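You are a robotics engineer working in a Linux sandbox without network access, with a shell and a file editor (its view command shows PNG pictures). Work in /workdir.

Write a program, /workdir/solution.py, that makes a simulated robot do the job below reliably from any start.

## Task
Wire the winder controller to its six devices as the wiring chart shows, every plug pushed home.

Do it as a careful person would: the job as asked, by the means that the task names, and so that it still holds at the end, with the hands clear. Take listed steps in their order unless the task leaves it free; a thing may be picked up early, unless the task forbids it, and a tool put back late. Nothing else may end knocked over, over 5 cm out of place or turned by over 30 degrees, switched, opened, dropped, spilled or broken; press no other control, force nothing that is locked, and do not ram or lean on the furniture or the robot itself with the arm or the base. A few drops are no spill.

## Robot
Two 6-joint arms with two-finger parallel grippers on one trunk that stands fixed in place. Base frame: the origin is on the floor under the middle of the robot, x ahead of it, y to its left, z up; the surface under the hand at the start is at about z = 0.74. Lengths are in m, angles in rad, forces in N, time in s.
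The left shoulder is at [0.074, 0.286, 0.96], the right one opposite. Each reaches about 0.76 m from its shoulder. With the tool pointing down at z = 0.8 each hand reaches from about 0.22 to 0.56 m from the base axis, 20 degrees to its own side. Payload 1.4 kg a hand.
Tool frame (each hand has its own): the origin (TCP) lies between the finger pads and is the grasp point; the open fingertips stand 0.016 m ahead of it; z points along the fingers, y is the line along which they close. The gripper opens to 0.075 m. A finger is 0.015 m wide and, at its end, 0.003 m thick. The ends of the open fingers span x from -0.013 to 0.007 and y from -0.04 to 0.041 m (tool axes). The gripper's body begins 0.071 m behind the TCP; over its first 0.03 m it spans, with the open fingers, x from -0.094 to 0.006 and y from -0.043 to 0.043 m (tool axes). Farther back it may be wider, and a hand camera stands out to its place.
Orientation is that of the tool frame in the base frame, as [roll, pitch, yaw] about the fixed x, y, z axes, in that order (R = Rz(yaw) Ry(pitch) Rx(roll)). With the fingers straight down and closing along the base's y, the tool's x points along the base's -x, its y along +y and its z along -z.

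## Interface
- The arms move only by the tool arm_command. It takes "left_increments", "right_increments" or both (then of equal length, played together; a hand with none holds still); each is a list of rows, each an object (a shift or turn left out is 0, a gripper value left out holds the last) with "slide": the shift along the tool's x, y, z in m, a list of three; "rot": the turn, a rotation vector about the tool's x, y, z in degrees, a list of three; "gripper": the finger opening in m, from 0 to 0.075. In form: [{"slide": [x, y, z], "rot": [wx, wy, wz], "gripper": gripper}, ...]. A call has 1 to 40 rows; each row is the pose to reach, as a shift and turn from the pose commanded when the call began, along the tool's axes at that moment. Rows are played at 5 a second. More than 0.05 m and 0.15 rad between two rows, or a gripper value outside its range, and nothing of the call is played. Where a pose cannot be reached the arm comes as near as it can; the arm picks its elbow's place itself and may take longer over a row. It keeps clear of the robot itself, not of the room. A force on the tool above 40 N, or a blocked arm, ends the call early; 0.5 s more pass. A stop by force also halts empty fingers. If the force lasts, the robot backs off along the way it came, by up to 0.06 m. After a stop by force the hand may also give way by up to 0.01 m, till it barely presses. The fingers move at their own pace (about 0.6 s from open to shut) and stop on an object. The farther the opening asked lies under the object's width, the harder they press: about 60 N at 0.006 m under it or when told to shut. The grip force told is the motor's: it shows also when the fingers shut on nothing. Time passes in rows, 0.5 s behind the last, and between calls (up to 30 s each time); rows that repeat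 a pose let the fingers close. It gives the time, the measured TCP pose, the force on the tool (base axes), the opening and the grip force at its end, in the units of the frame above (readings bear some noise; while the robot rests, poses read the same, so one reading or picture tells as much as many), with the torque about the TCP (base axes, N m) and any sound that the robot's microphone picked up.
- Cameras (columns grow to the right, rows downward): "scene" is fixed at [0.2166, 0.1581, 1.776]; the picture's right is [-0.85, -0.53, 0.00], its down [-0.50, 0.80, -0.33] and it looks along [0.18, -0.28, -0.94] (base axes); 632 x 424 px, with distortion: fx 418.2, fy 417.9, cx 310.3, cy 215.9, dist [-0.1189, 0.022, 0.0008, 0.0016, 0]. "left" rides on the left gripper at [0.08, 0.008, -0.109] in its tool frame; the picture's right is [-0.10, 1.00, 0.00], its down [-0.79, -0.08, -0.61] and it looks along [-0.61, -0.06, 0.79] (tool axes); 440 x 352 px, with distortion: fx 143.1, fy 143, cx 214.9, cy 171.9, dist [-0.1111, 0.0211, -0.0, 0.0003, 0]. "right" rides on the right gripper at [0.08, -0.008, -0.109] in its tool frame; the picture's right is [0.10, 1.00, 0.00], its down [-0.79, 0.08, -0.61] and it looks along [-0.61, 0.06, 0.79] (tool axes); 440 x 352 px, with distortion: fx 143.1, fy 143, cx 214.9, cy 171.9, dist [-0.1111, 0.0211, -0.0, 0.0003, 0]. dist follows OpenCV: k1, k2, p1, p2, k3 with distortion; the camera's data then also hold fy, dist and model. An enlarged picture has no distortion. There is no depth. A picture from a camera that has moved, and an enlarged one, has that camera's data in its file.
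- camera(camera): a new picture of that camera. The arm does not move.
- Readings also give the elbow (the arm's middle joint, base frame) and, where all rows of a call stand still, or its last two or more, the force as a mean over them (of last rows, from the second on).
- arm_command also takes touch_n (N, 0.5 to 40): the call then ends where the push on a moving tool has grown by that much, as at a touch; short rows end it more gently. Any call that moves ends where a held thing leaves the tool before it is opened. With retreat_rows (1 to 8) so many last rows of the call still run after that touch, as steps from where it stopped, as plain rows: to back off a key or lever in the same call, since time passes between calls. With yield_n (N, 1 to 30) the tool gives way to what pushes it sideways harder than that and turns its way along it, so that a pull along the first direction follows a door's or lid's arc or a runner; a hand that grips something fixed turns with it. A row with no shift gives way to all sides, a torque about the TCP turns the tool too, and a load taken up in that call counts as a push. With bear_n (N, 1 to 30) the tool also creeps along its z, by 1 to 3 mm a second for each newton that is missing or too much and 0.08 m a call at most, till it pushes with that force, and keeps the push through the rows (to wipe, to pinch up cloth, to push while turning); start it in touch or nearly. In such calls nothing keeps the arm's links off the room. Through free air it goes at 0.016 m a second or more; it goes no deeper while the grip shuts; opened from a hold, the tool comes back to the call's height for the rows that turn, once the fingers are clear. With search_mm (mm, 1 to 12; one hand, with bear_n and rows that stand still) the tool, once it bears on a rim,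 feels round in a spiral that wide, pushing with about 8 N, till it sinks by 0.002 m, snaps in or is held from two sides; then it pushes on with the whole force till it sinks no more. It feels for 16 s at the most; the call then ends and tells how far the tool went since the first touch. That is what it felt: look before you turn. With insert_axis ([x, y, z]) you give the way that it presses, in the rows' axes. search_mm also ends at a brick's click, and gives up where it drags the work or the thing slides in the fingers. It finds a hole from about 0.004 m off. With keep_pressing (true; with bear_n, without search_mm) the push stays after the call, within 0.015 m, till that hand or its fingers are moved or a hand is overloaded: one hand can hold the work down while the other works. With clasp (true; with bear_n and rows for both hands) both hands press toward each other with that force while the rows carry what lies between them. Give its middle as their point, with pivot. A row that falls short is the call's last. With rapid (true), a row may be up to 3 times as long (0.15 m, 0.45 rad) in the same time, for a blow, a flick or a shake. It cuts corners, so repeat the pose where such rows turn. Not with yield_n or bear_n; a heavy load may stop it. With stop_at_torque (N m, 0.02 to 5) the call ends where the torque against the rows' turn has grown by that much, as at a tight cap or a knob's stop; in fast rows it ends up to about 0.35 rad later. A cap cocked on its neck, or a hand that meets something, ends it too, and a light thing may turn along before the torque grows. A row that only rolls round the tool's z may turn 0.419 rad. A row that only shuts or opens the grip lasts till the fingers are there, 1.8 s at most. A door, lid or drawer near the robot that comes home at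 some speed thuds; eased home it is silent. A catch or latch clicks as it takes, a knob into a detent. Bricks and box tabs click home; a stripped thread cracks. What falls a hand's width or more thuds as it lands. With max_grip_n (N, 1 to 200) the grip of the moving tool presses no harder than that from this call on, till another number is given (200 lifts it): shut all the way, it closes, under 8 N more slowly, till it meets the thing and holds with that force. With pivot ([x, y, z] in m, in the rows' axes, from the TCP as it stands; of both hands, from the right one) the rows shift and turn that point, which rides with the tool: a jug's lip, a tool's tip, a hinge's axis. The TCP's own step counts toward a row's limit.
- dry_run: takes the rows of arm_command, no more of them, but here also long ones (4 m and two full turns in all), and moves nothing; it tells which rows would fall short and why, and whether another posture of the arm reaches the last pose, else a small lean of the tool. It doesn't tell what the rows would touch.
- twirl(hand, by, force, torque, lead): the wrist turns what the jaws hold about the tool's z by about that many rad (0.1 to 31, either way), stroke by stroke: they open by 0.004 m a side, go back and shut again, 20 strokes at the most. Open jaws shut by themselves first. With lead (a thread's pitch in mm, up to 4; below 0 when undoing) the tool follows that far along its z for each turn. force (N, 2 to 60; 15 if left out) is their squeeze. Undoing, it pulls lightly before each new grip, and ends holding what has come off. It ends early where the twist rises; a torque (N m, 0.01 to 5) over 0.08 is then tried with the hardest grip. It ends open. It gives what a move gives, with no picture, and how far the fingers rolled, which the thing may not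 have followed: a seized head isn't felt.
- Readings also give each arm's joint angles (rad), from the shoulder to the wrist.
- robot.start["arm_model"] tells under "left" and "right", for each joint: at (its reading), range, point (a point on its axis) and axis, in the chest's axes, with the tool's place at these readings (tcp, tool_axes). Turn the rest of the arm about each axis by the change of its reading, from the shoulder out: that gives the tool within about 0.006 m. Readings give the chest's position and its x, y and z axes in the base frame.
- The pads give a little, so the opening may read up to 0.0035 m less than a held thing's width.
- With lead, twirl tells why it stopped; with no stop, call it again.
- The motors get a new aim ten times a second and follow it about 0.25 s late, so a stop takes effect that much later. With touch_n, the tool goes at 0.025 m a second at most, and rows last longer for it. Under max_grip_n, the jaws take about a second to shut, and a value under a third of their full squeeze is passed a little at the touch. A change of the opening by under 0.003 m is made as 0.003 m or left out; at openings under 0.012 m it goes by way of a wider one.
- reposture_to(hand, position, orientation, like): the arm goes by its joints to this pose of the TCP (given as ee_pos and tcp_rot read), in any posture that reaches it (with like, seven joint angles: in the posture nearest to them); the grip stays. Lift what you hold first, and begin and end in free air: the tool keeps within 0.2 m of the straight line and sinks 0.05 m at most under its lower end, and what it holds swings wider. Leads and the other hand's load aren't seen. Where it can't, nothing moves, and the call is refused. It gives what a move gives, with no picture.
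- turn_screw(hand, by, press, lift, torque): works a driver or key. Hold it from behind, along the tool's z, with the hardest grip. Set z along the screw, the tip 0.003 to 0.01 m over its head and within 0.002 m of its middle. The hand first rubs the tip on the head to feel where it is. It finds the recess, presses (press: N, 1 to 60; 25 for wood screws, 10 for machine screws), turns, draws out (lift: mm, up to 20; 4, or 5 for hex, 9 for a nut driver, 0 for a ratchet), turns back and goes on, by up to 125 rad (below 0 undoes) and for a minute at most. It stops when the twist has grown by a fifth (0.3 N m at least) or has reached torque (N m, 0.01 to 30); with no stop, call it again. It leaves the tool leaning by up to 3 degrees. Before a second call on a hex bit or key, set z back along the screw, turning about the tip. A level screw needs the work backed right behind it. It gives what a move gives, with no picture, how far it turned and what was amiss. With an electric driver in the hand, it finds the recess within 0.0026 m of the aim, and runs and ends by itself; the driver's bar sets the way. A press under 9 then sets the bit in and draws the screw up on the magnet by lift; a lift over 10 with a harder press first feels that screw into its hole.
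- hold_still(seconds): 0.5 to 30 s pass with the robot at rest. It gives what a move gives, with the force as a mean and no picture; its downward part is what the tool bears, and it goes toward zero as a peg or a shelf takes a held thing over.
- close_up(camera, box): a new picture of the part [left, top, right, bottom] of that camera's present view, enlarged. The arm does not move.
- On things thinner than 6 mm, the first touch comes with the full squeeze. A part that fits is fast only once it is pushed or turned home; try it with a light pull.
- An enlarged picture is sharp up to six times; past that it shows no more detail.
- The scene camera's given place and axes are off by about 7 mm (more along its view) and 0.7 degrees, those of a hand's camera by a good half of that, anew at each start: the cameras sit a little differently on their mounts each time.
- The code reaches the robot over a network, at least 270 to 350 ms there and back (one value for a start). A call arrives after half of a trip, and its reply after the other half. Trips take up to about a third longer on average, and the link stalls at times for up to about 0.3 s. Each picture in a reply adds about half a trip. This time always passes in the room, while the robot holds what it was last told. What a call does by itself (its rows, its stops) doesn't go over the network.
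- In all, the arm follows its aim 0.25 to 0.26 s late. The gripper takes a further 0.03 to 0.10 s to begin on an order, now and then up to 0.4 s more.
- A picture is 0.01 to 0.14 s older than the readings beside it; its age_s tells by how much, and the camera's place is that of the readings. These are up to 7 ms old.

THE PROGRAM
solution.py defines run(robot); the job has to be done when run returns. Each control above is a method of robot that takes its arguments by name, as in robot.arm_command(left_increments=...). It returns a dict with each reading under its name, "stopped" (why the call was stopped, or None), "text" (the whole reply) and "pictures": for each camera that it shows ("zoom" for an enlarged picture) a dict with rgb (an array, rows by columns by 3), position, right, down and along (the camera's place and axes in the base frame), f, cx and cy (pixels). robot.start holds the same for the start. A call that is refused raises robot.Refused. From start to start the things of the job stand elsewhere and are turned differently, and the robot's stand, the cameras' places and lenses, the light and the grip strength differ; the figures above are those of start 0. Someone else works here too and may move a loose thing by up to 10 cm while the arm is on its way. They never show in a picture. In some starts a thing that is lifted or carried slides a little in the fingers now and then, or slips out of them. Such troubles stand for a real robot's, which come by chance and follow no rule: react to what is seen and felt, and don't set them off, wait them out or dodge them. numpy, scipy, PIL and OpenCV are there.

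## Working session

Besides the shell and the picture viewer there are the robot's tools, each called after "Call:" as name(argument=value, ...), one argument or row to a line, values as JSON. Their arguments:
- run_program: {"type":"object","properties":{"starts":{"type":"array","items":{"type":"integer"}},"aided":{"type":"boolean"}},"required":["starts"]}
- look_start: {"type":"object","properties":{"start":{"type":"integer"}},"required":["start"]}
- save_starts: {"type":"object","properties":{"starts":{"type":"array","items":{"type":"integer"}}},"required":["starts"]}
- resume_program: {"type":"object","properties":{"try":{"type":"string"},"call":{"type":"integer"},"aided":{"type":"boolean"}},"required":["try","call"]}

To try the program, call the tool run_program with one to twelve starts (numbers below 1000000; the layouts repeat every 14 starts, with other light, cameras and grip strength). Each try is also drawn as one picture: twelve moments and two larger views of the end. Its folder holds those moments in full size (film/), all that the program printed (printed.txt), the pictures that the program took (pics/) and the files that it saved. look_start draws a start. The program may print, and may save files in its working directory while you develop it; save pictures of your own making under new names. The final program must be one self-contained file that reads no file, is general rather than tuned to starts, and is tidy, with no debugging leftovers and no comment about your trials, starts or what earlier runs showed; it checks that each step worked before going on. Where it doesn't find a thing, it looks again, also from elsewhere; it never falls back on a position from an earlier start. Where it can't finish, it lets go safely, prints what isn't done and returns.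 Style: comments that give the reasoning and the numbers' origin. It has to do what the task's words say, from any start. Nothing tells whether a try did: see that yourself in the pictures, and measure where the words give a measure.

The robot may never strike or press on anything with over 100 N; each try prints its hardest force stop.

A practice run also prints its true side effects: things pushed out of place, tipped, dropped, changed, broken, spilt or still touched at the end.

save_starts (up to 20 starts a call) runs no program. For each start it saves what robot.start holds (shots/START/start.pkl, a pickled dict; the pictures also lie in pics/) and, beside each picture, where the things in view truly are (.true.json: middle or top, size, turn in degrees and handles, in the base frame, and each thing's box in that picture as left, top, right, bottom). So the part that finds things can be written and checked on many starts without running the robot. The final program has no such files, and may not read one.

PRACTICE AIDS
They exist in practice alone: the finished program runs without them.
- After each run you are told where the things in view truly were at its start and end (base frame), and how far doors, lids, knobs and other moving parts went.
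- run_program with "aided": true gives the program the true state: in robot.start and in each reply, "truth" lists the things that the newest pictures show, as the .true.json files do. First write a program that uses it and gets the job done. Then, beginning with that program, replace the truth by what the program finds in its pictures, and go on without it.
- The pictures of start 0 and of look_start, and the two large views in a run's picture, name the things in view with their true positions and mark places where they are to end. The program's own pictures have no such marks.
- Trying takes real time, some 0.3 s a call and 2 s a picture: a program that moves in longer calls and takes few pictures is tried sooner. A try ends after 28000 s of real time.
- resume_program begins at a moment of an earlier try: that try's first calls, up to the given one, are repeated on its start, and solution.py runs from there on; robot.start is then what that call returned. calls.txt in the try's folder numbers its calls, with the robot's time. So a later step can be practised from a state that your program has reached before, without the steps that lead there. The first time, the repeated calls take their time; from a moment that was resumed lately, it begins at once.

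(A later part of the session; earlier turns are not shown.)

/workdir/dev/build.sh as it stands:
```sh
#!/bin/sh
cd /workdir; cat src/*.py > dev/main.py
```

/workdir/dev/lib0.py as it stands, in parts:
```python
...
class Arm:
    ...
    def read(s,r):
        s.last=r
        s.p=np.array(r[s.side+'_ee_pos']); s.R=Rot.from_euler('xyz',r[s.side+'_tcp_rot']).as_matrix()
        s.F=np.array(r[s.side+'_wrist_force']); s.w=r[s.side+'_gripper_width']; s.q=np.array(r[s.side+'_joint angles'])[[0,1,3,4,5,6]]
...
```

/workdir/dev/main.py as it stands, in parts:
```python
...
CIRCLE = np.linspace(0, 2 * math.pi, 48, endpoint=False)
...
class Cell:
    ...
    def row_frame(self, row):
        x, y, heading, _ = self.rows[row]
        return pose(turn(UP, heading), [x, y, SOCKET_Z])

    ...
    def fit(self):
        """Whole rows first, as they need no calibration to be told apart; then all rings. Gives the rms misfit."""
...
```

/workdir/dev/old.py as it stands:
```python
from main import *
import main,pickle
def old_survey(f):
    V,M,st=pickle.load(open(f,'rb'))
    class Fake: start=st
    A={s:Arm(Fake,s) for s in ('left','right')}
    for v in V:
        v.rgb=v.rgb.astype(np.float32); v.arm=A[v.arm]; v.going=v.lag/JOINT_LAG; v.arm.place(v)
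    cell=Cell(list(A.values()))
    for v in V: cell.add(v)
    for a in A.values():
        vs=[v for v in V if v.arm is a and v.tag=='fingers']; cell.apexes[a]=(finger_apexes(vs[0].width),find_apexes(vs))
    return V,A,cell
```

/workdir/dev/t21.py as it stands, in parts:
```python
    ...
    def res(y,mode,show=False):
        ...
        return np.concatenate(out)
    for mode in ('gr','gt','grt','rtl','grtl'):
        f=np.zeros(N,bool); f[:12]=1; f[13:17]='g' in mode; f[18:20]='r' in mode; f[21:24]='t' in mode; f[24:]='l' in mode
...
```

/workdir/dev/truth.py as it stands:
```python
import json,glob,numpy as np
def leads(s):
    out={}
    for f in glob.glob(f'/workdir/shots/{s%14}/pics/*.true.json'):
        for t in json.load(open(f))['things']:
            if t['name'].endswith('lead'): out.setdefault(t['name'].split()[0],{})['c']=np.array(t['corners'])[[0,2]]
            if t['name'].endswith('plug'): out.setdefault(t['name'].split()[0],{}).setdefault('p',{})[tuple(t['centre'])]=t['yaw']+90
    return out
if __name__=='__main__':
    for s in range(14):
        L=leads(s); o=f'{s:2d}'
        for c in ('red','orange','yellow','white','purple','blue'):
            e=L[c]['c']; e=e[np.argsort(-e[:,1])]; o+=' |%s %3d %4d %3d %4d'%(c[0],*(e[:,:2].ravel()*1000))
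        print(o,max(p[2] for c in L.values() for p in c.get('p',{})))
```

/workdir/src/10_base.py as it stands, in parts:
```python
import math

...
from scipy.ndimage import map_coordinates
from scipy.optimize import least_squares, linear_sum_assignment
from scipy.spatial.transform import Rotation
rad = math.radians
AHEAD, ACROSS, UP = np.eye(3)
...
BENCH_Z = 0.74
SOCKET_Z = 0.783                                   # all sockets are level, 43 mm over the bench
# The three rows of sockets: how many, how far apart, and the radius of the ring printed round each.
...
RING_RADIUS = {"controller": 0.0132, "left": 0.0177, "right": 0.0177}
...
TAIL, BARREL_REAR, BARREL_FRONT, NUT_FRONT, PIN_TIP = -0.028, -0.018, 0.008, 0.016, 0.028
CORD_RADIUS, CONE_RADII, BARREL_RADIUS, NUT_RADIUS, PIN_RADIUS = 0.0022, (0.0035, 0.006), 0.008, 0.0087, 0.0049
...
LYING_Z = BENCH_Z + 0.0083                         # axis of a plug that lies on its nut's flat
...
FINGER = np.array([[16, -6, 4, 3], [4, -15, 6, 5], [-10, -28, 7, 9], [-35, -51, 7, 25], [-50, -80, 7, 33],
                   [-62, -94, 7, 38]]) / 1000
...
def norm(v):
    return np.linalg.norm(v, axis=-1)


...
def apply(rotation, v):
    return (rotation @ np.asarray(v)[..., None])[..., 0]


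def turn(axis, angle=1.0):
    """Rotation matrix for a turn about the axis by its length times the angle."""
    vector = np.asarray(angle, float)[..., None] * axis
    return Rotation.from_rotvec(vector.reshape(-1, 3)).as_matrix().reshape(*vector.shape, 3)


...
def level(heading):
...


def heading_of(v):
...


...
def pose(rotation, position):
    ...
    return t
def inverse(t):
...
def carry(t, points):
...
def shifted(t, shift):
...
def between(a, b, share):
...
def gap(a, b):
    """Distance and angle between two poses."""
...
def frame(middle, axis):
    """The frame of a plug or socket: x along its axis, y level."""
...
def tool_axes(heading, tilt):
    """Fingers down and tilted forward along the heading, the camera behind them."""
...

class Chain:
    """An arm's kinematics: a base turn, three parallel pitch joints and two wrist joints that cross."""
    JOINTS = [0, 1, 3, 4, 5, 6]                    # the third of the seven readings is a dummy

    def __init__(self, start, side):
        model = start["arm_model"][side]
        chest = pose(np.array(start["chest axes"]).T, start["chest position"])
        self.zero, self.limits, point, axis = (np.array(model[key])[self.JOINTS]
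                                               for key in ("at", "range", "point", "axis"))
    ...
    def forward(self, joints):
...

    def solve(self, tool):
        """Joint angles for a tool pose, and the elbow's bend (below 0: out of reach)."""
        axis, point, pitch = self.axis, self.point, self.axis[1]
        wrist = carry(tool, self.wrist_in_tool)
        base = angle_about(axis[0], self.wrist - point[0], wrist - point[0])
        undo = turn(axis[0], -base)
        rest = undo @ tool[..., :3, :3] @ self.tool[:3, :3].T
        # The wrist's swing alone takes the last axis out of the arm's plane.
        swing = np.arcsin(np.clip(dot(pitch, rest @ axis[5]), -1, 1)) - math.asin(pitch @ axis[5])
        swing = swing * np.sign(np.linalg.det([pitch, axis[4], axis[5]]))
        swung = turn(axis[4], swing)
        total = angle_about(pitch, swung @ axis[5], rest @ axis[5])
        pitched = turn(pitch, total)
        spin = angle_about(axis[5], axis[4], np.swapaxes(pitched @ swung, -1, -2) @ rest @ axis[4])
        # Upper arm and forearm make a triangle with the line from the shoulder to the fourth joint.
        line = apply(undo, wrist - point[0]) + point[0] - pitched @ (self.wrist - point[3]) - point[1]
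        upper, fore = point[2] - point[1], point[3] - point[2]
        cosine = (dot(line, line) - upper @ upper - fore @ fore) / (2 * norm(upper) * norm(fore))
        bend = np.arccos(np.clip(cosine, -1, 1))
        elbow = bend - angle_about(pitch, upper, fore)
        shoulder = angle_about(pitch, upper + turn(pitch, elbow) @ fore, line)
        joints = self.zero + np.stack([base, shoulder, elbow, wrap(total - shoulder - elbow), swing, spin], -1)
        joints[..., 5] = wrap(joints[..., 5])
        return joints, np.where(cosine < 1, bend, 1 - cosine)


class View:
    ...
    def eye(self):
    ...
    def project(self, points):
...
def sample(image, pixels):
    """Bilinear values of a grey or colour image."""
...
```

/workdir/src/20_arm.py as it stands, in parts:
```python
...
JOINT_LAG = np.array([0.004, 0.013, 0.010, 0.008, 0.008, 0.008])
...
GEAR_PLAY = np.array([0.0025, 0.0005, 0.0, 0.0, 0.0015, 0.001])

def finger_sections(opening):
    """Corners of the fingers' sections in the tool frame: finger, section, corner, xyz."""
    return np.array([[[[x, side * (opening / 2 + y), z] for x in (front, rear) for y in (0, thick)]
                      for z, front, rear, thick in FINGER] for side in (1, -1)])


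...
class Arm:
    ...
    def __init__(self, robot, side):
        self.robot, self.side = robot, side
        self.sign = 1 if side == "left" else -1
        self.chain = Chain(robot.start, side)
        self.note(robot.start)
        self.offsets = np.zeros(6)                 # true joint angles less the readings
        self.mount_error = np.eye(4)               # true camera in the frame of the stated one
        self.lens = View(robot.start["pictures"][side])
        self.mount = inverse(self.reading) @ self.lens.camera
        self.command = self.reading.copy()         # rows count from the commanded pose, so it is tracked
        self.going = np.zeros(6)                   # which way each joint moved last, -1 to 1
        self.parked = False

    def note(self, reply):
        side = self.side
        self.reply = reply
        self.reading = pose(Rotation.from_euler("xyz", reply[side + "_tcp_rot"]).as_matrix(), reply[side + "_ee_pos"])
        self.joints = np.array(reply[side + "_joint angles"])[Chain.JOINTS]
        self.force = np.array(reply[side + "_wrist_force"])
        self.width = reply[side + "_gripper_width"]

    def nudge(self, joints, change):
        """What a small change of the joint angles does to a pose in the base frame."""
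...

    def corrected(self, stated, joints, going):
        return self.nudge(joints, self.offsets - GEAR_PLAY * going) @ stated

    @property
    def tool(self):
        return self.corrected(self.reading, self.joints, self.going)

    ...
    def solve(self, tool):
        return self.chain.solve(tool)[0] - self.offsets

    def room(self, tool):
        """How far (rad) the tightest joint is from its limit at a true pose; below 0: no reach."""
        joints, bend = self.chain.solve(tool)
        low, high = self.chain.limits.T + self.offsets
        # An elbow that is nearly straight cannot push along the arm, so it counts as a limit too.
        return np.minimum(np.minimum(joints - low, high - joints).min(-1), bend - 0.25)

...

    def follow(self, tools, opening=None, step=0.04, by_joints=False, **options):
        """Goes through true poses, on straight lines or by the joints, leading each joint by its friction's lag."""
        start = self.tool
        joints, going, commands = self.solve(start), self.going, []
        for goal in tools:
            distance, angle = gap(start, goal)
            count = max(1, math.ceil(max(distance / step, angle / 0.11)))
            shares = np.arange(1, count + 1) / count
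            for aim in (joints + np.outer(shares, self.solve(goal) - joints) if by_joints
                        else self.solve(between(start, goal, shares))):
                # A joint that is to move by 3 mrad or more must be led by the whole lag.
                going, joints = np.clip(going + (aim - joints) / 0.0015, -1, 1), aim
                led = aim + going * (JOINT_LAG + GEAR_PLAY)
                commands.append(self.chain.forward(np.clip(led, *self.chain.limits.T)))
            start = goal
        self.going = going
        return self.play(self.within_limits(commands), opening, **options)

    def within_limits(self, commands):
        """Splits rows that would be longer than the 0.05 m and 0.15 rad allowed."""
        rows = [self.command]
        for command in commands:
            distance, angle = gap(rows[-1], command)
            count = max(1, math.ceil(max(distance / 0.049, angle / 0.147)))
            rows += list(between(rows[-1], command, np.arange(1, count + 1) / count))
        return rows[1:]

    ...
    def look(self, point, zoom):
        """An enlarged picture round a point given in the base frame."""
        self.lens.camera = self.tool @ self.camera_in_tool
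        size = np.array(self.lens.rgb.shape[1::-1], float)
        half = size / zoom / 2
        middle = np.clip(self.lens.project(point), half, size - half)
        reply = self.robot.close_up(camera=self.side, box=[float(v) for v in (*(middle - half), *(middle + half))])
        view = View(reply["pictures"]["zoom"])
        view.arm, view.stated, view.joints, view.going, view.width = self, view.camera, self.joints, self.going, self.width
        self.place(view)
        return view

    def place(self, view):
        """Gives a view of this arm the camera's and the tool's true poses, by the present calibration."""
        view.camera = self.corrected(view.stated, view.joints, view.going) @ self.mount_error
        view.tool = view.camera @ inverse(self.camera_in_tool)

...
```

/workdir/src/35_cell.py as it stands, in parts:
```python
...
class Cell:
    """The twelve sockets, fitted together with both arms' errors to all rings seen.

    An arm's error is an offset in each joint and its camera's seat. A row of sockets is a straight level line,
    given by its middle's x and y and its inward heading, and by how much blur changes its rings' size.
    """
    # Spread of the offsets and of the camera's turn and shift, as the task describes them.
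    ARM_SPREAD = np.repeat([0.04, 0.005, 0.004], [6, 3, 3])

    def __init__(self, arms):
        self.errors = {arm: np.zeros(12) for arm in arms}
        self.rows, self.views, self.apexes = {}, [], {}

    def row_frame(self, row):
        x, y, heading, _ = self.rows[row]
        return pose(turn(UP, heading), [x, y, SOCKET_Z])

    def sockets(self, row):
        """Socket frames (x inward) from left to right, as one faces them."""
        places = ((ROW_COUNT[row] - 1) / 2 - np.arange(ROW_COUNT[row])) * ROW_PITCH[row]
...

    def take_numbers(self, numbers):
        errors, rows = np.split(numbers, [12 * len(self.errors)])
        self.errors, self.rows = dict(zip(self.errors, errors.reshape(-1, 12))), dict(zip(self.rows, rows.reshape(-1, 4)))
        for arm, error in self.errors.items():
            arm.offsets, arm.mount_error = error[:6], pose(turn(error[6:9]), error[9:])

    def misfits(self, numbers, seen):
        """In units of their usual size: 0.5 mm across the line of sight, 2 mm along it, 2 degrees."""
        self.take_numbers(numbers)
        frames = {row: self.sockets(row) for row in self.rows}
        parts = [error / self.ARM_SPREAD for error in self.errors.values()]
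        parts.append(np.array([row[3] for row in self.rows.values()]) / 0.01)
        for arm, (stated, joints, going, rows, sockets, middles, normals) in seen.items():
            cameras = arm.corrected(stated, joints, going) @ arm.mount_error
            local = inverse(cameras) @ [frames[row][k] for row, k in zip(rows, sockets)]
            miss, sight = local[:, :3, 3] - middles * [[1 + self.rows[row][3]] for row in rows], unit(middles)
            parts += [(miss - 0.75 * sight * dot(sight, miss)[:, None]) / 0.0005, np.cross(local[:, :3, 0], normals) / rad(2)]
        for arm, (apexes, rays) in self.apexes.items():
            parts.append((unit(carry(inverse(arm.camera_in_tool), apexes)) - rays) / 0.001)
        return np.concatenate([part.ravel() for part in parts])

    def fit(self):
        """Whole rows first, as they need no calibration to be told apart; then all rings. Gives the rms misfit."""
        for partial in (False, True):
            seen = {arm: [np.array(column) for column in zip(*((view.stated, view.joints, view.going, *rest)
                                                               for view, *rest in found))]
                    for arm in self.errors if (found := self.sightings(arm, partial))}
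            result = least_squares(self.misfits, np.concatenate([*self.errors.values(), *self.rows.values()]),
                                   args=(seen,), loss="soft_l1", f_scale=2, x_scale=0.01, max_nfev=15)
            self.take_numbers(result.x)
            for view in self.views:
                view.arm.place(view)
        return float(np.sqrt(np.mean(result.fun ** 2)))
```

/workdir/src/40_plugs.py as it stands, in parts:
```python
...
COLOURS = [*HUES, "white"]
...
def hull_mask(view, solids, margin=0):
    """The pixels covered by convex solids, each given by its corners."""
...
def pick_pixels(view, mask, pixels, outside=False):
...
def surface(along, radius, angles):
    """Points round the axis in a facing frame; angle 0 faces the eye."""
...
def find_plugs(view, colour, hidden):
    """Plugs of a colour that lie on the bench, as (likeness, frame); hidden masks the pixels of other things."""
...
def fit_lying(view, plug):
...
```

```bash
cd /workdir; python3 - <<'E'
s=open('src/10_base.py').read()
s=s.replace('from scipy.optimize import least_squares, linear_sum_assignment','from scipy.optimize import linear_sum_assignment')
s=s.replace('''class Chain:''','''def fit_numbers(misfits, numbers, rounds=8):
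    """Gauss-Newton on misfits that are 1 at their usual size; those beyond 2 count less and less."""
    for k in range(rounds):
        now = misfits(numbers)
        slopes = np.column_stack([misfits(numbers + 1e-6 * change) - now for change in np.eye(len(numbers))]) / 1e-6
        weight = (1 + (now / 2) ** 2) ** (-0.5 if k else 0.0)
        numbers = numbers - np.linalg.solve((slopes.T * weight) @ slopes + np.eye(len(numbers)), (slopes.T * weight) @ now)
    return numbers


class Chain:''')
open('src/10_base.py','w').write(s)
s=open('src/35_cell.py').read()
a=s.index('            result = least_squares'); b=s.index('            for view in self.views:\n                view.arm.place')
s=s[:a]+'''            numbers = fit_numbers(lambda numbers: self.misfits(numbers, seen),
                                  np.concatenate([*self.errors.values(), *self.rows.values()]))
            misfits = self.misfits(numbers, seen)
'''+s[b:].replace('result.fun','misfits')
open('src/35_cell.py','w').write(s)
s=open('dev/t21.py').read()
a=s.index("    for mode in ('gr'")
s=s[:a]+'''    o=''
    for mode in ('','g','r','gr','gt','grt','rtl','grtl'):
        f=np.zeros(N,bool); f[:12]=1; f[13:17]='g' in mode; f[18:20]='r' in mode; f[21:24]='t' in mode; f[24:]='l' in mode
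        x0=np.r_[np.zeros(2*N),np.ravel(list(rows.values())),0]; free=np.r_[f,f,np.ones(13,bool)]
        x=fit_numbers(lambda y:res(y,mode),x0[free],6); r=res(x,mode,mode=='grt')
        o+=' | %s %.0f z %.1f'%(mode,(4*(np.sqrt(1+r**2/4)-1)).sum(),780+x[-1]*1000)
    print(s,o)
'''
open('dev/t21.py','w').write(s)
E
sh dev/build.sh; python3 dev/t21.py
```

```text
      l 0.40 0.80 off [ 0.7 -0.7  0.8 -0.8  2.4 -0.6] g [ 42.7 -30.   91.4 -41.8] base [ -4.9 -15.1   0.   -1.1  -2.2  -2.4]
      r 0.35 0.84 off [ 1.  -0.  -1.5  2.2  2.6 -0.4] g [ 16.6  68.1  63.7 217.5] base [  5.5 -19.6   0.    5.4   1.2  -8.1]
0  |  332 z 782.6 | g 232 z 781.2 | r 238 z 783.8 | gr 132 z 782.3 | gt 116 z 781.8 | grt 99 z 782.1 | rtl 97 z 782.5 | grtl 87 z 782.2
      l 0.32 1.46 off [-0.2  0.5 -0.1  0.9 -0.9  2.6] g [ 20.3   8.2  99.7 -35.3] base [  0.7 -19.6   0.    5.1   5.3  -1.5]
      r 0.24 0.48 off [-0.2 -0.2 -1.5  3.8 -1.7 -1.3] g [ 36.7  37.6  90.3 244.4] base [  3.9 -25.9   0.   11.3  -1.9 -11.8]
3  |  610 z 783.0 | g 321 z 781.1 | r 463 z 783.9 | gr 239 z 781.9 | gt 141 z 782.0 | grt 113 z 782.1 | rtl 116 z 782.6 | grtl 103 z 782.2
      l 0.38 0.84 off [ 0.6  0.4  0.6 -3.   2.   0.7] g [ 17.6 -20.8  95.1   2.5] base [-11.  -24.1   0.  -10.5  -0.4  -3.5]
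      r 0.52 0.77 off [ 0.3  0.3 -1.2  2.2  2.  -6.9] g [ 22.8  41.1 112.9 170.7] base [  1.1 -34.7   0.    6.    9.2 -11. ]
5  |  573 z 781.3 | g 480 z 781.3 | r 386 z 783.3 | gr 250 z 781.9 | gt 160 z 781.6 | grt 119 z 781.7 | rtl 117 z 782.1 | grtl 106 z 781.8
      l 0.29 0.65 off [-0.1 -0.3  1.4 -2.6 -1.3  1.6] g [23.4 23.8 35.7 75.4] base [  5.  -17.6   0.   -2.1   3.6   4.5]
      r 0.36 0.49 off [ 0.2 -1.  -0.6 -0.5  0.1 -4.9] g [ 40.9  62.1  53.9 183.9] base [ -0.3 -17.8   0.   -1.6   3.6  -4.3]
9  |  187 z 781.0 | g 98 z 781.9 | r 99 z 782.4 | gr 66 z 782.7 | gt 69 z 782.4 | grt 53 z 782.2 | rtl 50 z 781.9 | grtl 40 z 781.9
```

```bash
cd /workdir; python3 - <<'E'
s=open('src/10_base.py').read()
s=s.replace('SOCKET_Z = 0.783                                   # all sockets are level, 43 mm','SOCKET_Z = 0.782                                   # all sockets are level, 42 mm')
s=s.replace('''    def solve(self, tool):
        """Joint angles for a tool pose, and the elbow''','''    def levers(self, joints):
        """How far (m) the hand's weight, 0.1 m up the gripper, hangs out from each joint's axis."""
        heights = carry(self.forward(joints[..., None, :] + 1e-4 * np.eye(7, 6)), [-0.04, 0.0, -0.1])[..., 2]
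        return (heights[..., :6] - heights[..., 6:]) / 1e-4

    def solve(self, tool):
        """Joint angles for a tool pose, and the elbow''')
open('src/10_base.py','w').write(s)
s=open('src/20_arm.py').read()
s=s.replace('''

def finger_sections''','''# What the readings miss, with its usual size and spread: each joint's offset (rad) and sag (rad per m of lever),
# then the turn (rad) and shift (m) of the shoulder's seat, and of the camera's.
USUAL_ERROR = np.r_[np.zeros(6), 0, 0.028, 0.025, 0.08, 0.08, 0, 0, -0.02, 0, np.zeros(9)]
ERROR_SPREAD = np.r_[0.01, 0.012, 0.02, 0.04, 0.04, 0.06, 1e-3, 0.015, 0.03, 0.035, 0.08, 1e-3,
                     0.007, 0.007, 1e-3, [0.005] * 3, [0.005] * 3, [0.004] * 3]


def finger_sections''',1)
s=s.replace('''        self.offsets = np.zeros(6)                 # true joint angles less the readings
        self.mount_error = np.eye(4)               # true camera in the frame of the stated one
''','''        self.take_error(USUAL_ERROR)
''')
s=s.replace('''    def note(self, reply):''','''    def take_error(self, error):
        self.error, self.offsets, self.sag = error, error[:6], error[6:12]
        shoulder = self.chain.point[0]
        self.base_error = pose(turn(error[12:15]), shoulder - turn(error[12:15]) @ shoulder + error[15:18])
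        self.mount_error = pose(turn(error[18:21]), error[21:])

    def note(self, reply):''')
s=s.replace('''    def corrected(self, stated, joints, going):
        return self.nudge(joints, self.offsets - GEAR_PLAY * going) @ stated
''','''    def corrected(self, stated, joints, going, levers):
        return self.base_error @ self.nudge(joints, self.offsets - GEAR_PLAY * going - self.sag * levers) @ stated
''')
s=s.replace('self.corrected(self.reading, self.joints, self.going)','self.corrected(self.reading, self.joints, self.going, self.chain.levers(self.joints))')
s=s.replace('''        return self.chain.solve(tool)[0] - self.offsets
''','''        """The motors' angles for a true pose."""
        joints = self.chain.solve(inverse(self.base_error) @ tool)[0] - self.offsets
        return joints + self.sag * self.chain.levers(joints + self.sag * self.chain.levers(joints))

    def reached(self, joints):
        """The true pose for the motors' angles."""
        return self.base_error @ self.chain.forward(joints + self.offsets - self.sag * self.chain.levers(joints))
''')
s=s.replace('''        joints, bend = self.chain.solve(tool)
''','''        joints, bend = self.chain.solve(inverse(self.base_error) @ tool)
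''')
s=s.replace('''        view.arm, view.stated, view.joints, view.going, view.width = self, view.camera, self.joints, self.going, self.width
''','''        view.arm, view.width = self, self.width
        view.state = view.camera, self.joints, self.going, self.chain.levers(self.joints)
''')
s=s.replace('self.corrected(view.stated, view.joints, view.going)','self.corrected(*view.state)')
open('src/20_arm.py','w').write(s)
s=open('src/35_cell.py').read()
s=s.replace('''    An arm's error is an offset in each joint and its camera's seat. A row of sockets is a straight level line,
    given by its middle's x and y and its inward heading, and by how much blur changes its rings' size.
    """
    # Spread of the offsets and of the camera's turn and shift, as the task describes them.
    ARM_SPREAD = np.repeat([0.04, 0.005, 0.004], [6, 3, 3])

    def __init__(self, arms):
        self.errors = {arm: np.zeros(12) for arm in arms}
''','''    A row of sockets is a straight level line, given by its middle's x and y and its inward heading, and by
    how much blur changes its rings' size.
    """

    def __init__(self, arms):
        self.arms = arms
''')
a=s.index('    def take_numbers'); b=s.index('        parts.append(np.array([row[3]')
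s=s[:a]+'''    def misfits(self, numbers, seen):
        """Takes the numbers on. The unit is a usual misfit: 0.5 mm across the line of sight, 2 mm along it, 2 degrees."""
        *errors, rows = np.split(numbers, len(USUAL_ERROR) * np.arange(1, len(self.arms) + 1))
        self.rows = dict(zip(self.rows, rows.reshape(-1, 4)))
        for arm, error in zip(self.arms, errors):
            arm.take_error(error)
        frames = {row: self.sockets(row) for row in self.rows}
        parts = [(error - USUAL_ERROR) / ERROR_SPREAD for error in errors]
'''+s[b:]
s=s.replace('for arm, (stated, joints, going, rows,','for arm, (*state, rows,').replace('arm.corrected(stated, joints, going)','arm.corrected(*state)')
s=s.replace('''zip(*((view.stated, view.joints, view.going, *rest)
                                                               for view, *rest in found))]''','''zip(*((*view.state, *rest) for view, *rest in found))]''').replace('for arm in self.errors if','for arm in self.arms if')
s=s.replace('np.concatenate([*self.errors.values(), *self.rows.values()]))','np.concatenate([*(arm.error for arm in self.arms), *self.rows.values()]), 5)')
open('src/35_cell.py','w').write(s)
s=open('dev/old.py').read()
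s=s.replace('v.going=v.lag/JOINT_LAG;','v.state=(v.stated,v.joints,v.lag/JOINT_LAG,v.arm.chain.levers(v.joints));')
open('dev/old.py','w').write(s)
E
sh dev/build.sh; time python3 dev/t16.py 0.782
```

```text
0 rms 0.6201050944803607 {'right': [419.1, -445.2, -91.2, -0.2], 'controller': [570.1, -106.5, -1.1, -0.6], 'left': [428.3, 235.7, 89.9, -0.2]}
33 [-0.6 -6.4 -0.4 -0.8 -0.5  7.7 -0.6  0.4] [3.7 2.8 1.2 0.8 1.2 0.7 1.1 1.7] 2.5978243350982666
  triang [-1.8 -6.   1.9  0.8] [3.  1.4 2.2 0.5]
3 rms 0.5731082297405452 {'right': [365.2, -391.1, -90.5, -0.5], 'controller': [510.6, -50.5, -0.4, -0.2], 'left': [366.6, 288.0, 89.7, -0.7]}
39 [-9.1 -1.6 -0.4 -0.1 -0.4  7.5 -0.5  0.2] [1.2 1.5 0.9 1.  1.1 0.7 1.  1.6] 2.6269490718841553
  triang [-9.3 -1.9  0.2  0.7] [0.6 0.7 0.9 0.3]
5 rms 0.763444028444787 {'right': [373.2, -398.5, -90.8, 0.2], 'controller': [523.0, -59.4, -0.7, -0.9], 'left': [380.5, 281.6, 89.9, -0.3]}
33 [ 2.9 -8.4 -0.1 -0.5 -0.4  7.7 -0.3 -0.1] [3.1 2.3 1.3 0.6 0.8 0.6 1.3 2.1] 2.33998441696167
  triang [ 3.5 -8.9  1.3  1.1] [2.3 0.6 1.  0.3]
9 rms 0.5232572762341127 {'right': [326.4, -445.3, -90.6, -1.0], 'left': [328.8, 235.2, 89.8, -0.9], 'controller': [472.8, -105.5, -0.3, 0.2]}
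20 [ 3.2 -5.7 -0.2  0.  -0.3  7.6 -0.1  0.1] [1.2 1.2 0.4 0.7 0.8 0.6 0.4 0.7] 2.0120763778686523
  triang [ 2.  -5.   1.5  0.4] [0.5 1.1 0.3 0.3]
real	0m13.987s
user	0m14.596s
sys	0m0.510s
```

```bash
cd /workdir; python3 - <<'E'
s=open('src/20_arm.py').read()
a=s.index('    def follow('); b=s.index('    def within_limits')
s=s[:a]+'''    def path(self, tools, step, by_joints=False):
        """The motors' angles, a row each, through true poses on straight lines or by the joints."""
        rows = []
        for start, goal in zip([self.tool, *tools], tools):
            distance, angle = gap(start, goal)
            count = max(1, math.ceil(max(distance / step, angle / 0.11)))
            rows.append(np.linspace(self.solve(start), self.solve(goal), count + 1)[1:] if by_joints
                        else self.solve(between(start, goal, np.arange(1, count + 1) / count)))
        return np.concatenate(rows)

    def run(self, path, opening=None, **options):
        """Plays a path, leading each joint by its friction's lag and its play."""
        led = []
        for before, aim in zip([self.solve(self.tool), *path], path):
            # A joint that is to move by 3 mrad or more must be led by the whole lag.
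            self.going = np.clip(self.going + (aim - before) / 0.0015, -1, 1)
            led.append(np.clip(aim + self.going * (JOINT_LAG + GEAR_PLAY), *self.chain.limits.T))
        return self.play(self.within_limits(self.chain.forward(np.array(led))), opening, **options)

    def follow(self, tools, opening=None, step=0.03, **options):
        return self.run(self.path(tools, step), opening, **options)

'''+s[b:]
open('src/20_arm.py','w').write(s)

s=open('src/40_plugs.py').read()
s+='''def plug_solids(plug):
    """Corners of convex solids that cover a plug: pin, nut and barrel, cone and the start of the cord."""
    parts = ((NUT_FRONT, PIN_TIP, PIN_RADIUS), (BARREL_REAR, NUT_FRONT, NUT_RADIUS), (-0.04, BARREL_REAR, CONE_RADII[1]))
    return [carry(plug, surface([rear, front], radius + 0.0005, CIRCLE[::3])) for rear, front, radius in parts]


def fit_socket(view, row, socket, hidden):
    """A socket's frame shifted within its face onto the ring as seen, and the correlation (up to 1)."""
    step, half, play = 0.0002, 100, 30             # a patch 40 mm across that may be shifted by 6 mm
    z, y = np.mgrid[-half - play:half + play + 1, -half - play:half + play + 1] * step
    radius = np.hypot(y, z)
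    # The light parts: round the hole and outside the controller's dark ring, or the device's white ring.
    light = ((radius > 0.0056) & (radius < 0.0096) | (radius > RING_RADIUS[row]) if row == "controller"
             else (radius > 0.0094) & (radius < RING_RADIUS[row]))
    pattern = cv2.GaussianBlur(light.astype(np.float32), (0, 0), 2)
    y, z, radius = (grid[play:-play, play:-play] for grid in (y, z, radius))
    pixels = view.project(carry(socket, np.stack([0 * y, y, z], -1)))
    shown = (~pick_pixels(view, hidden, pixels, outside=True) & (radius < half * step)).astype(np.float32)
    if shown.mean() < 0.05:
        return socket, 0.0
    patch = np.log(sample(view.rgb @ np.float32([0.2, 0.2, 0.6]), pixels) + 25).astype(np.float32)
    scores = np.nan_to_num(cv2.matchTemplate(pattern, patch, cv2.TM_CCOEFF_NORMED, mask=shown), posinf=0)
    best = np.unravel_index(scores.argmax(), scores.shape)
    return socket @ pose(np.eye(3), [0, (play - best[1]) * step, (play - best[0]) * step]), float(scores.max())


'''
open('src/40_plugs.py','w').write(s)
E
cat > src/50_space.py <<'E'
# ---- Room to move, and ways to hold a plug -------------------------------------------------
def corners(low, high):
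    return np.array(list(itertools.product(*zip(low, high))), float)


def hand_points(arm, opening):
    """Points on the outside of a hand, in its tool frame: fingers, body, wrist, and the camera on its stick."""
    sections = finger_sections(opening)
    fingers = np.linspace(sections[:, :-1], sections[:, 1:], 3, endpoint=False)
    body = list(itertools.product(np.linspace(-0.094, 0.006, 6), (-0.043, 0, 0.043), (-0.071, -0.1)))
    wrist = [(0.04 * math.cos(angle) - 0.044, 0.04 * math.sin(angle), z) for angle in CIRCLE[::6] for z in (-0.13, -0.17)]
    camera = arm.mount[:3, 3] + corners([-0.012] * 3, [0.012] * 3)
    stick = np.linspace([0.0, 0.0, -0.112], arm.mount[:3, 3], 5)
    return np.concatenate([np.reshape(part, (-1, 3)) for part in (fingers, sections[:, -1], body, wrist, camera, stick)])


class Boxes:
    """Obstacles, each a frame with a box's low and high corner in it."""

    def __init__(self, boxes):
        self.boxes = boxes

    def clearance(self, tools, points):
        """For each pose, the least distance from the points that ride with it to any box; 50 mm at the most."""
        world = carry(tools[..., None, :, :], points)
        least = np.full(world.shape[:-2], 0.05)
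        for where, low, high in self.boxes:
            local = (world - where[:3, 3]) @ where[:3, :3]
            beyond = np.maximum(low - local, local - high)
            deepest = np.maximum(np.maximum(beyond[..., 0], beyond[..., 1]), beyond[..., 2])
            if deepest.min() < 0.05:
                least = np.minimum(least, np.where(deepest > 0, norm(np.maximum(beyond, 0)), deepest).min(-1))
        return least

    def solids(self):
        return [carry(where, corners(low, high)) for where, low, high in self.boxes]


def furniture(cell):
    """The controller, the chart behind it and the devices, measured in pictures squared up to their faces."""
    floor, boxes = BENCH_Z - SOCKET_Z, []
    for row in cell.rows:
        if row == "controller":
            boxes += [(cell.row_frame(row), (0, -0.188, floor), (0.066, 0.188, 0.055)),
                      (cell.row_frame(row), (0, -0.215, floor), (0.066, 0.215, floor + 0.003)),
                      (cell.row_frame(row), (0.105, -0.29, floor), (0.4, 0.27, 0.35))]
        else:
            for socket in cell.sockets(row):
                boxes += [(socket, (0, -0.027, floor), (0.09, 0.027, 0.027)),
                          (socket, (-0.002, -0.039, floor), (0.1, 0.039, floor + 0.007))]
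    return boxes


SHOULDER_PLATE = (np.eye(4), (-0.2, -0.42, 0.855), (0.15, 0.42, 0.93))       # it overhangs the bench's near edge
PLUG_BOX = (TAIL + 0.004, -0.008, -0.008), (PIN_TIP - 0.002, 0.008, 0.008)
PLUG_POINTS = surface([TAIL, BARREL_REAR, NUT_FRONT, PIN_TIP], [0.0035, 0.008, 0.0087, 0.005], CIRCLE[::12])
PAD_MIDDLE = -0.009                                # the pads lie on the barrel's rear two thirds


def rolled(angle):
    return pose(turn(AHEAD, angle), np.zeros(3))


def back_by(distance):
    return pose(np.eye(3), np.multiply.outer(-np.asarray(distance), AHEAD))


def seat(socket):
    """The frame of a plug that is home: its nut bears on the face."""
    return socket @ back_by(NUT_FRONT)


class Grasp:
    """A way to take a lying plug. The hand is tilted along the plug, and may be rolled round it to get past a
    wall, or be turned off its line (the closing fingers square it up), or face it from the pin's side."""

    def __init__(self, tilt, roll, swing, flipped):
        self.tilt, self.roll, self.swing, self.flipped = rad(tilt), rad(roll), rad(swing), flipped
        self.opening = 2 * (BARREL_RADIUS / math.cos(self.swing) + 0.012 * math.tan(abs(self.swing)) + 0.0045)
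        # How far the tips can reach past the plug's axis with the lower one 1 mm off the bench.
        self.depth = (LYING_Z - BENCH_Z - 0.001 - (self.opening / 2 + 0.002) * math.sin(abs(self.roll))) / math.cos(self.roll)
        axes = tool_axes(0.0, self.tilt)
        front, rear = (apply(axes, FINGER[:3, [k, 3, 0]] * [1, 0, 1]) for k in (1, 2))
        height = rear[0, 2] + self.depth
        front = np.r_[rear[:1], front]
        middle = sum(np.interp(height, edge[:, 2], edge[:, 0]) for edge in (front, rear)) / 2
        hold = pose(turn(UP, math.pi * flipped), np.zeros(3)) @ pose(axes, [-middle, 0, -height])
        self.hold = back_by(-PAD_MIDDLE) @ hold                                  # the tool in the held plug's frame
        self.take = back_by(-PAD_MIDDLE) @ pose(turn(UP, self.swing), np.zeros(3)) @ rolled(self.roll) @ hold
        self.cost = abs(roll) / 12 + abs(swing) / 15 + max(0.0, 0.005 - self.depth) / 0.001


GRASPS = [grasp for options in itertools.product((5, 15, 22, 29, 35, 40), (-22, -15, -8, 0, 8, 15, 22),
                                                 (-24, -12, 0, 12, 24), (False, True))
          if (grasp := Grasp(*options)).depth > 0.0015]
HOVER = 0.04 * UP


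def shortfall(value, least, enough):
    """A cost: 0 with enough, rising to 4 at the least that will do, and prohibitive under it."""
    return np.where(value < least, 100.0, 4 * np.clip((enough - value) / (enough - least), 0, 1) ** 2)


def reach_cost(arm, *tools):
    return shortfall(np.min([arm.room(tool) for tool in tools], 0), 0.04, 0.3)


def take_costs(arm, plug, fixed, loose):
    """The cost of each grasp for a lying plug."""
    tools = plug @ [grasp.take for grasp in GRASPS]
    costs = reach_cost(arm, tools, shifted(tools, HOVER)) + [grasp.cost for grasp in GRASPS]
    for opening in {grasp.opening for grasp in GRASPS}:
        which = (costs < 50) & [grasp.opening == opening for grasp in GRASPS]
        if which.any():
            points = hand_points(arm, opening)
            costs[which] += shortfall(fixed.clearance(tools[which], points), 0.0005, 0.008)
            # Other plugs give way, so they only count against a grasp.
            costs[which] += np.minimum(shortfall(loose.clearance(tools[which], points), -0.002, 0.005), 8)
    return costs


def push_cost(arm, socket, hold, fixed):
    """The least cost of pushing a plug home that is held so, and the roll round the socket that gives it."""
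    rolls = np.radians(np.arange(-35, 36, 5.0))
    # The soft arm must be told to go well beyond the seat to press.
    before, home, beyond = (seat(socket) @ back_by(distance) @ rolled(rolls) @ hold for distance in (0.05, 0.0, -0.025))
    costs = reach_cost(arm, before, beyond) + np.abs(rolls) / rad(20)
    costs += shortfall(fixed.clearance(home, hand_points(arm, 2 * BARREL_RADIUS)), 0.004, 0.013)
    return costs.min(), rolls[costs.argmin()]


E
sed -i 's/^import math$/import itertools\nimport math/' src/10_base.py; sh dev/build.sh
cat > dev/t22.py <<'E'
import sys,pickle,time,glob; sys.path.insert(0,'dev')
from old import *
import truth
np.set_printoptions(precision=1,suppress=True,linewidth=210)
print(len(GRASPS))
CH={'yellow':(0,'left',2),'orange':(1,'left',0),'purple':(2,'left',1),'white':(3,'right',0),'blue':(4,'right',1),'red':(5,'right',2)}
for s in (0,3,5,9):
    V,A,cell=old_survey(f'runs/007_start{s}/survey.pkl'); cell.fit(); fixed=Boxes(furniture(cell)+[SHOULDER_PLATE]); P={}
    for v in V:
        hid=hull_mask(v,Boxes(furniture(cell)).solids())
        for c in COLOURS:
            for sc,p in find_plugs(v,c,hid):
                if sc>0.75: q,sh=fit_lying(v,p); P.setdefault(c,{})[bool(q[1,0]>0)]=q
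    print('start',s)
    for c,(k,row,j) in CH.items():
        for end,S in ((row=='left',cell.sockets(row)[j]),(row!='left',cell.sockets('controller')[k])):
            if end not in P[c]: print(c,'missing'); continue
            p=P[c][end]; p=frame(np.r_[p[:2,3],LYING_Z],level(heading_of(p[:3,0]))); loose=Boxes([(q,*PLUG_BOX) for cc in P for e,q in P[cc].items() if (cc,e)!=(c,end)]); o=''; t=time.time()
            for a in A.values():
                tc=take_costs(a,p,fixed,loose); pc={g.tilt:push_cost(a,S,g.hold,fixed) for g in GRASPS if g.roll==0 and g.swing==0 and not g.flipped}
                tot=tc+[pc[g.tilt][0]+100*g.flipped+abs(g.tilt-rad(35))/rad(15) for g in GRASPS]; i=tot.argmin(); g=GRASPS[i]
                o+=' | %s any %5.1f push %5.1f best %5.1f t%d r%d s%d R%d'%(a.side[0],tc.min(),min(x[0] for x in pc.values()),tot[i],*np.degrees([g.tilt,g.roll,g.swing,pc[g.tilt][1]]).round())
            print(' ',c[:3],p[:2,3]*1000,o,'%.1f'%(time.time()-t))
E
python3 dev/t22.py
```

```text
324
start 0
  yel [403.1  43.9]  | l any   0.0 push   3.3 best   9.1 t15 r0 s-24 R0 | r any   0.0 push   2.6 best   3.0 t40 r0 s0 R-35 0.1
  yel [ 443.2 -420. ]  | l any 100.0 push   0.0 best 100.2 t35 r0 s0 R0 | r any   0.0 push   0.0 best   0.3 t40 r0 s0 R0 0.1
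  ora [322. 207.]  | l any   0.0 push   5.9 best   9.3 t22 r0 s-24 R20 | r any   0.0 push   0.0 best   0.0 t35 r0 s0 R0 0.1
  ora [ 360.4 -258.9]  | l any   0.0 push   0.0 best   0.3 t40 r0 s0 R0 | r any   0.0 push   0.0 best   1.0 t35 r0 s12 R0 0.1
  pur [470.7  -0.5]  | l any   0.0 push   4.3 best 105.2 t29 r0 s0 R15 | r any   0.0 push   0.8 best   1.0 t35 r0 s0 R-20 0.1
  pur [ 567.1 -457.6]  | l any 100.0 push   0.5 best 100.8 t40 r0 s0 R-10 | r any   4.0 push   0.0 best   4.2 t35 r-8 s0 R0 0.0
  whi [ 415.3 -273.1]  | l any   4.8 push 100.0 best 105.2 t40 r22 s0 R0 | r any   0.0 push   0.0 best   0.8 t35 r0 s12 R0 0.1
  whi [404.7 194.2]  | l any   0.0 push   1.6 best   3.7 t40 r0 s-24 R-25 | r any   0.0 push   0.0 best   0.2 t35 r0 s0 R0 0.1
  blu [ 519.2 -296.8]  | l any 100.0 push 100.0 best 200.0 t35 r0 s0 R0 | r any   0.7 push   0.0 best   1.9 t35 r8 s12 R0 0.1
  blu [540.4 179.3]  | l any   0.0 push 100.0 best 101.2 t35 r0 s-12 R0 | r any   5.0 push   0.0 best   5.3 t40 r-22 s0 R0 0.1
  red [ 287.8 -360.4]  | l any 100.0 push 100.0 best 200.0 t35 r0 s0 R0 | r any   0.0 push   0.0 best   0.0 t35 r0 s0 R0 0.1
  red [313.2 103.2]  | l any   0.0 push 100.0 best 106.8 t35 r8 s-24 R0 | r any   0.0 push   0.0 best   0.2 t35 r0 s0 R0 0.1
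start 3
  yel [340.9 131.2]  | l any   0.0 push   1.2 best   4.8 t22 r0 s-24 R0 | r any   0.0 push 100.0 best 100.0 t35 r0 s0 R0 0.1
  yel [ 394.3 -334.5]  | l any 100.0 push   0.0 best 100.2 t35 r0 s0 R0 | r any   0.0 push   0.0 best   0.3 t40 r0 s0 R0 0.1
  ora [318.  232.9]  | l any   0.0 push   3.0 best   4.3 t29 r0 s-12 R30 | r any   0.0 push   0.0 best   0.3 t40 r0 s0 R0 0.1
  ora [ 304.5 -236.6]  | l any   0.0 push   0.0 best   0.2 t35 r0 s0 R0 | r any   0.0 push   0.0 best   1.8 t35 r0 s24 R0 0.1
  pur [420.7 108.6]  | l any   0.0 push   2.0 best   8.7 t15 r0 s-24 R0 | r any   0.0 push   1.1 best   1.4 t40 r0 s0 R-20 0.1
  pur [ 499.3 -353.6]  | l any 100.0 push   0.0 best 100.2 t35 r0 s0 R0 | r any   0.0 push   0.0 best   0.2 t35 r0 s0 R0 0.1
  whi [ 448.2 -219.1]  | l any   1.1 push 100.0 best 101.4 t40 r8 s0 R0 | r any   0.0 push   0.0 best   0.8 t35 r0 s12 R0 0.1
  whi [460.1 246.2]  | l any   0.0 push   0.0 best   0.2 t35 r0 s0 R0 | r any   5.2 push   0.0 best   5.5 t40 r-22 s0 R0 0.1
  blu [ 489.2 -178.8]  | l any 100.0 push 100.0 best 200.0 t35 r0 s0 R0 | r any   7.3 push   0.1 best 100.1 t35 r0 s0 R0 0.1
  blu [528.8 289.6]  | l any   0.0 push   0.5 best   1.6 t40 r0 s-12 R-10 | r any 100.0 push   0.0 best 100.2 t35 r0 s0 R0 0.1
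  red [ 298.9 -311.3]  | l any   1.0 push 100.0 best 101.3 t40 r8 s0 R0 | r any   0.0 push   0.1 best   0.5 t29 r0 s0 R0 0.1
  red [231.2 151.6]  | l any   0.0 push   1.8 best 102.2 t40 r0 s0 R-25 | r any   0.0 push   0.0 best   0.2 t35 r0 s0 R0 0.1
start 5
  yel [340.5 213.5]  | l any   0.0 push   1.5 best   3.3 t22 r0 s-12 R0 | r any   0.0 push   5.1 best   5.5 t40 r0 s0 R-35 0.1
  yel [ 341.2 -256.3]  | l any   0.0 push   0.0 best   0.3 t40 r0 s0 R0 | r any   0.0 push   0.0 best   1.9 t40 r0 s24 R0 0.1
  ora [273.5 245.3]  | l any   0.0 push   3.3 best   5.3 t29 r0 s-24 R30 | r any   0.0 push   0.0 best   0.2 t35 r0 s0 R-5 0.1
  ora [ 295.1 -219.8]  | l any   0.0 push   0.0 best   0.2 t35 r0 s0 R0 | r any   0.0 push   0.0 best   2.6 t35 r0 s24 R0 0.1
  pur [434.  112.5]  | l any   0.0 push   2.5 best   4.5 t29 r0 s-24 R15 | r any   0.0 push   0.9 best   1.3 t40 r0 s0 R-15 0.1
  pur [ 502.3 -352.8]  | l any 100.0 push   0.0 best 100.2 t35 r0 s0 R0 | r any   0.0 push   0.0 best   0.2 t35 r0 s0 R0 0.1
  whi [ 385.5 -250.6]  | l any   0.7 push 100.0 best 101.0 t40 r8 s0 R0 | r any   0.0 push   0.1 best   1.8 t29 r0 s12 R0 0.1
  whi [409.5 219.6]  | l any   0.0 push   0.0 best   1.2 t35 r0 s-12 R-5 | r any   0.0 push   0.0 best   0.3 t40 r0 s0 R0 0.1
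  blu [ 440.2 -267.3]  | l any   6.9 push 100.0 best 107.3 t40 r22 s0 R0 | r any   0.0 push   0.1 best   2.1 t29 r0 s24 R0 0.1
  blu [508.7 198.5]  | l any   0.0 push   0.8 best   6.4 t35 r-8 s0 R-20 | r any   5.1 push   0.0 best   5.2 t35 r-22 s0 R0 0.1
  red [ 232.1 -331. ]  | l any   0.7 push 100.0 best 101.0 t40 r8 s0 R0 | r any   0.0 push   0.3 best   1.4 t29 r0 s0 R0 0.1
  red [250.3 136.2]  | l any   0.0 push   3.5 best 103.8 t40 r0 s0 R-30 | r any   0.0 push   0.0 best   0.2 t35 r0 s0 R0 0.1
start 9
  yel [274.1  51.2]  | l any   0.0 push   3.7 best  15.4 t15 r15 s-24 R10 | r any   0.0 push   0.6 best   0.9 t40 r0 s0 R-10 0.1
  yel [ 305.2 -415.7]  | l any 100.0 push   0.0 best 100.2 t35 r0 s0 R0 | r any   0.0 push   0.0 best   0.2 t35 r0 s0 R0 0.1
  ora [221.8 203.4]  | l any   0.0 push   7.1 best  13.3 t22 r0 s-24 R30 | r any   0.0 push   0.0 best   0.0 t35 r0 s0 R0 0.1
  ora [ 269.  -259.7]  | l any   0.0 push   0.0 best   0.2 t35 r0 s0 R0 | r any   0.0 push   0.0 best   1.8 t35 r0 s24 R0 0.1
  pur [387.8  52.2]  | l any   0.0 push   4.9 best   7.3 t29 r0 s-24 R25 | r any   0.0 push   0.0 best   0.0 t35 r0 s0 R0 0.1
  pur [ 466.  -402.1]  | l any 100.0 push   0.0 best 100.2 t35 r0 s0 R0 | r any   0.0 push   0.0 best   0.2 t35 r0 s0 R0 0.1
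  whi [ 394.9 -324. ]  | l any 100.0 push 100.0 best 200.0 t35 r0 s0 R0 | r any   0.0 push   0.0 best   0.0 t35 r0 s0 R0 0.1
  whi [357.6 143.6]  | l any   0.0 push   0.0 best   4.4 t35 r0 s-24 R-5 | r any   0.0 push   0.0 best   0.2 t35 r0 s0 R0 0.1
blue missing
  blu [481.1 215.5]  | l any   0.1 push   0.9 best   1.8 t40 r0 s0 R-15 | r any   4.1 push   0.0 best   4.5 t40 r-15 s0 R0 0.1
red missing
  red [180.9 121.5]  | l any   2.1 push   4.7 best 105.1 t40 r0 s0 R-30 | r any   1.8 push   0.0 best   2.7 t35 r15 s0 R0 0.1
```

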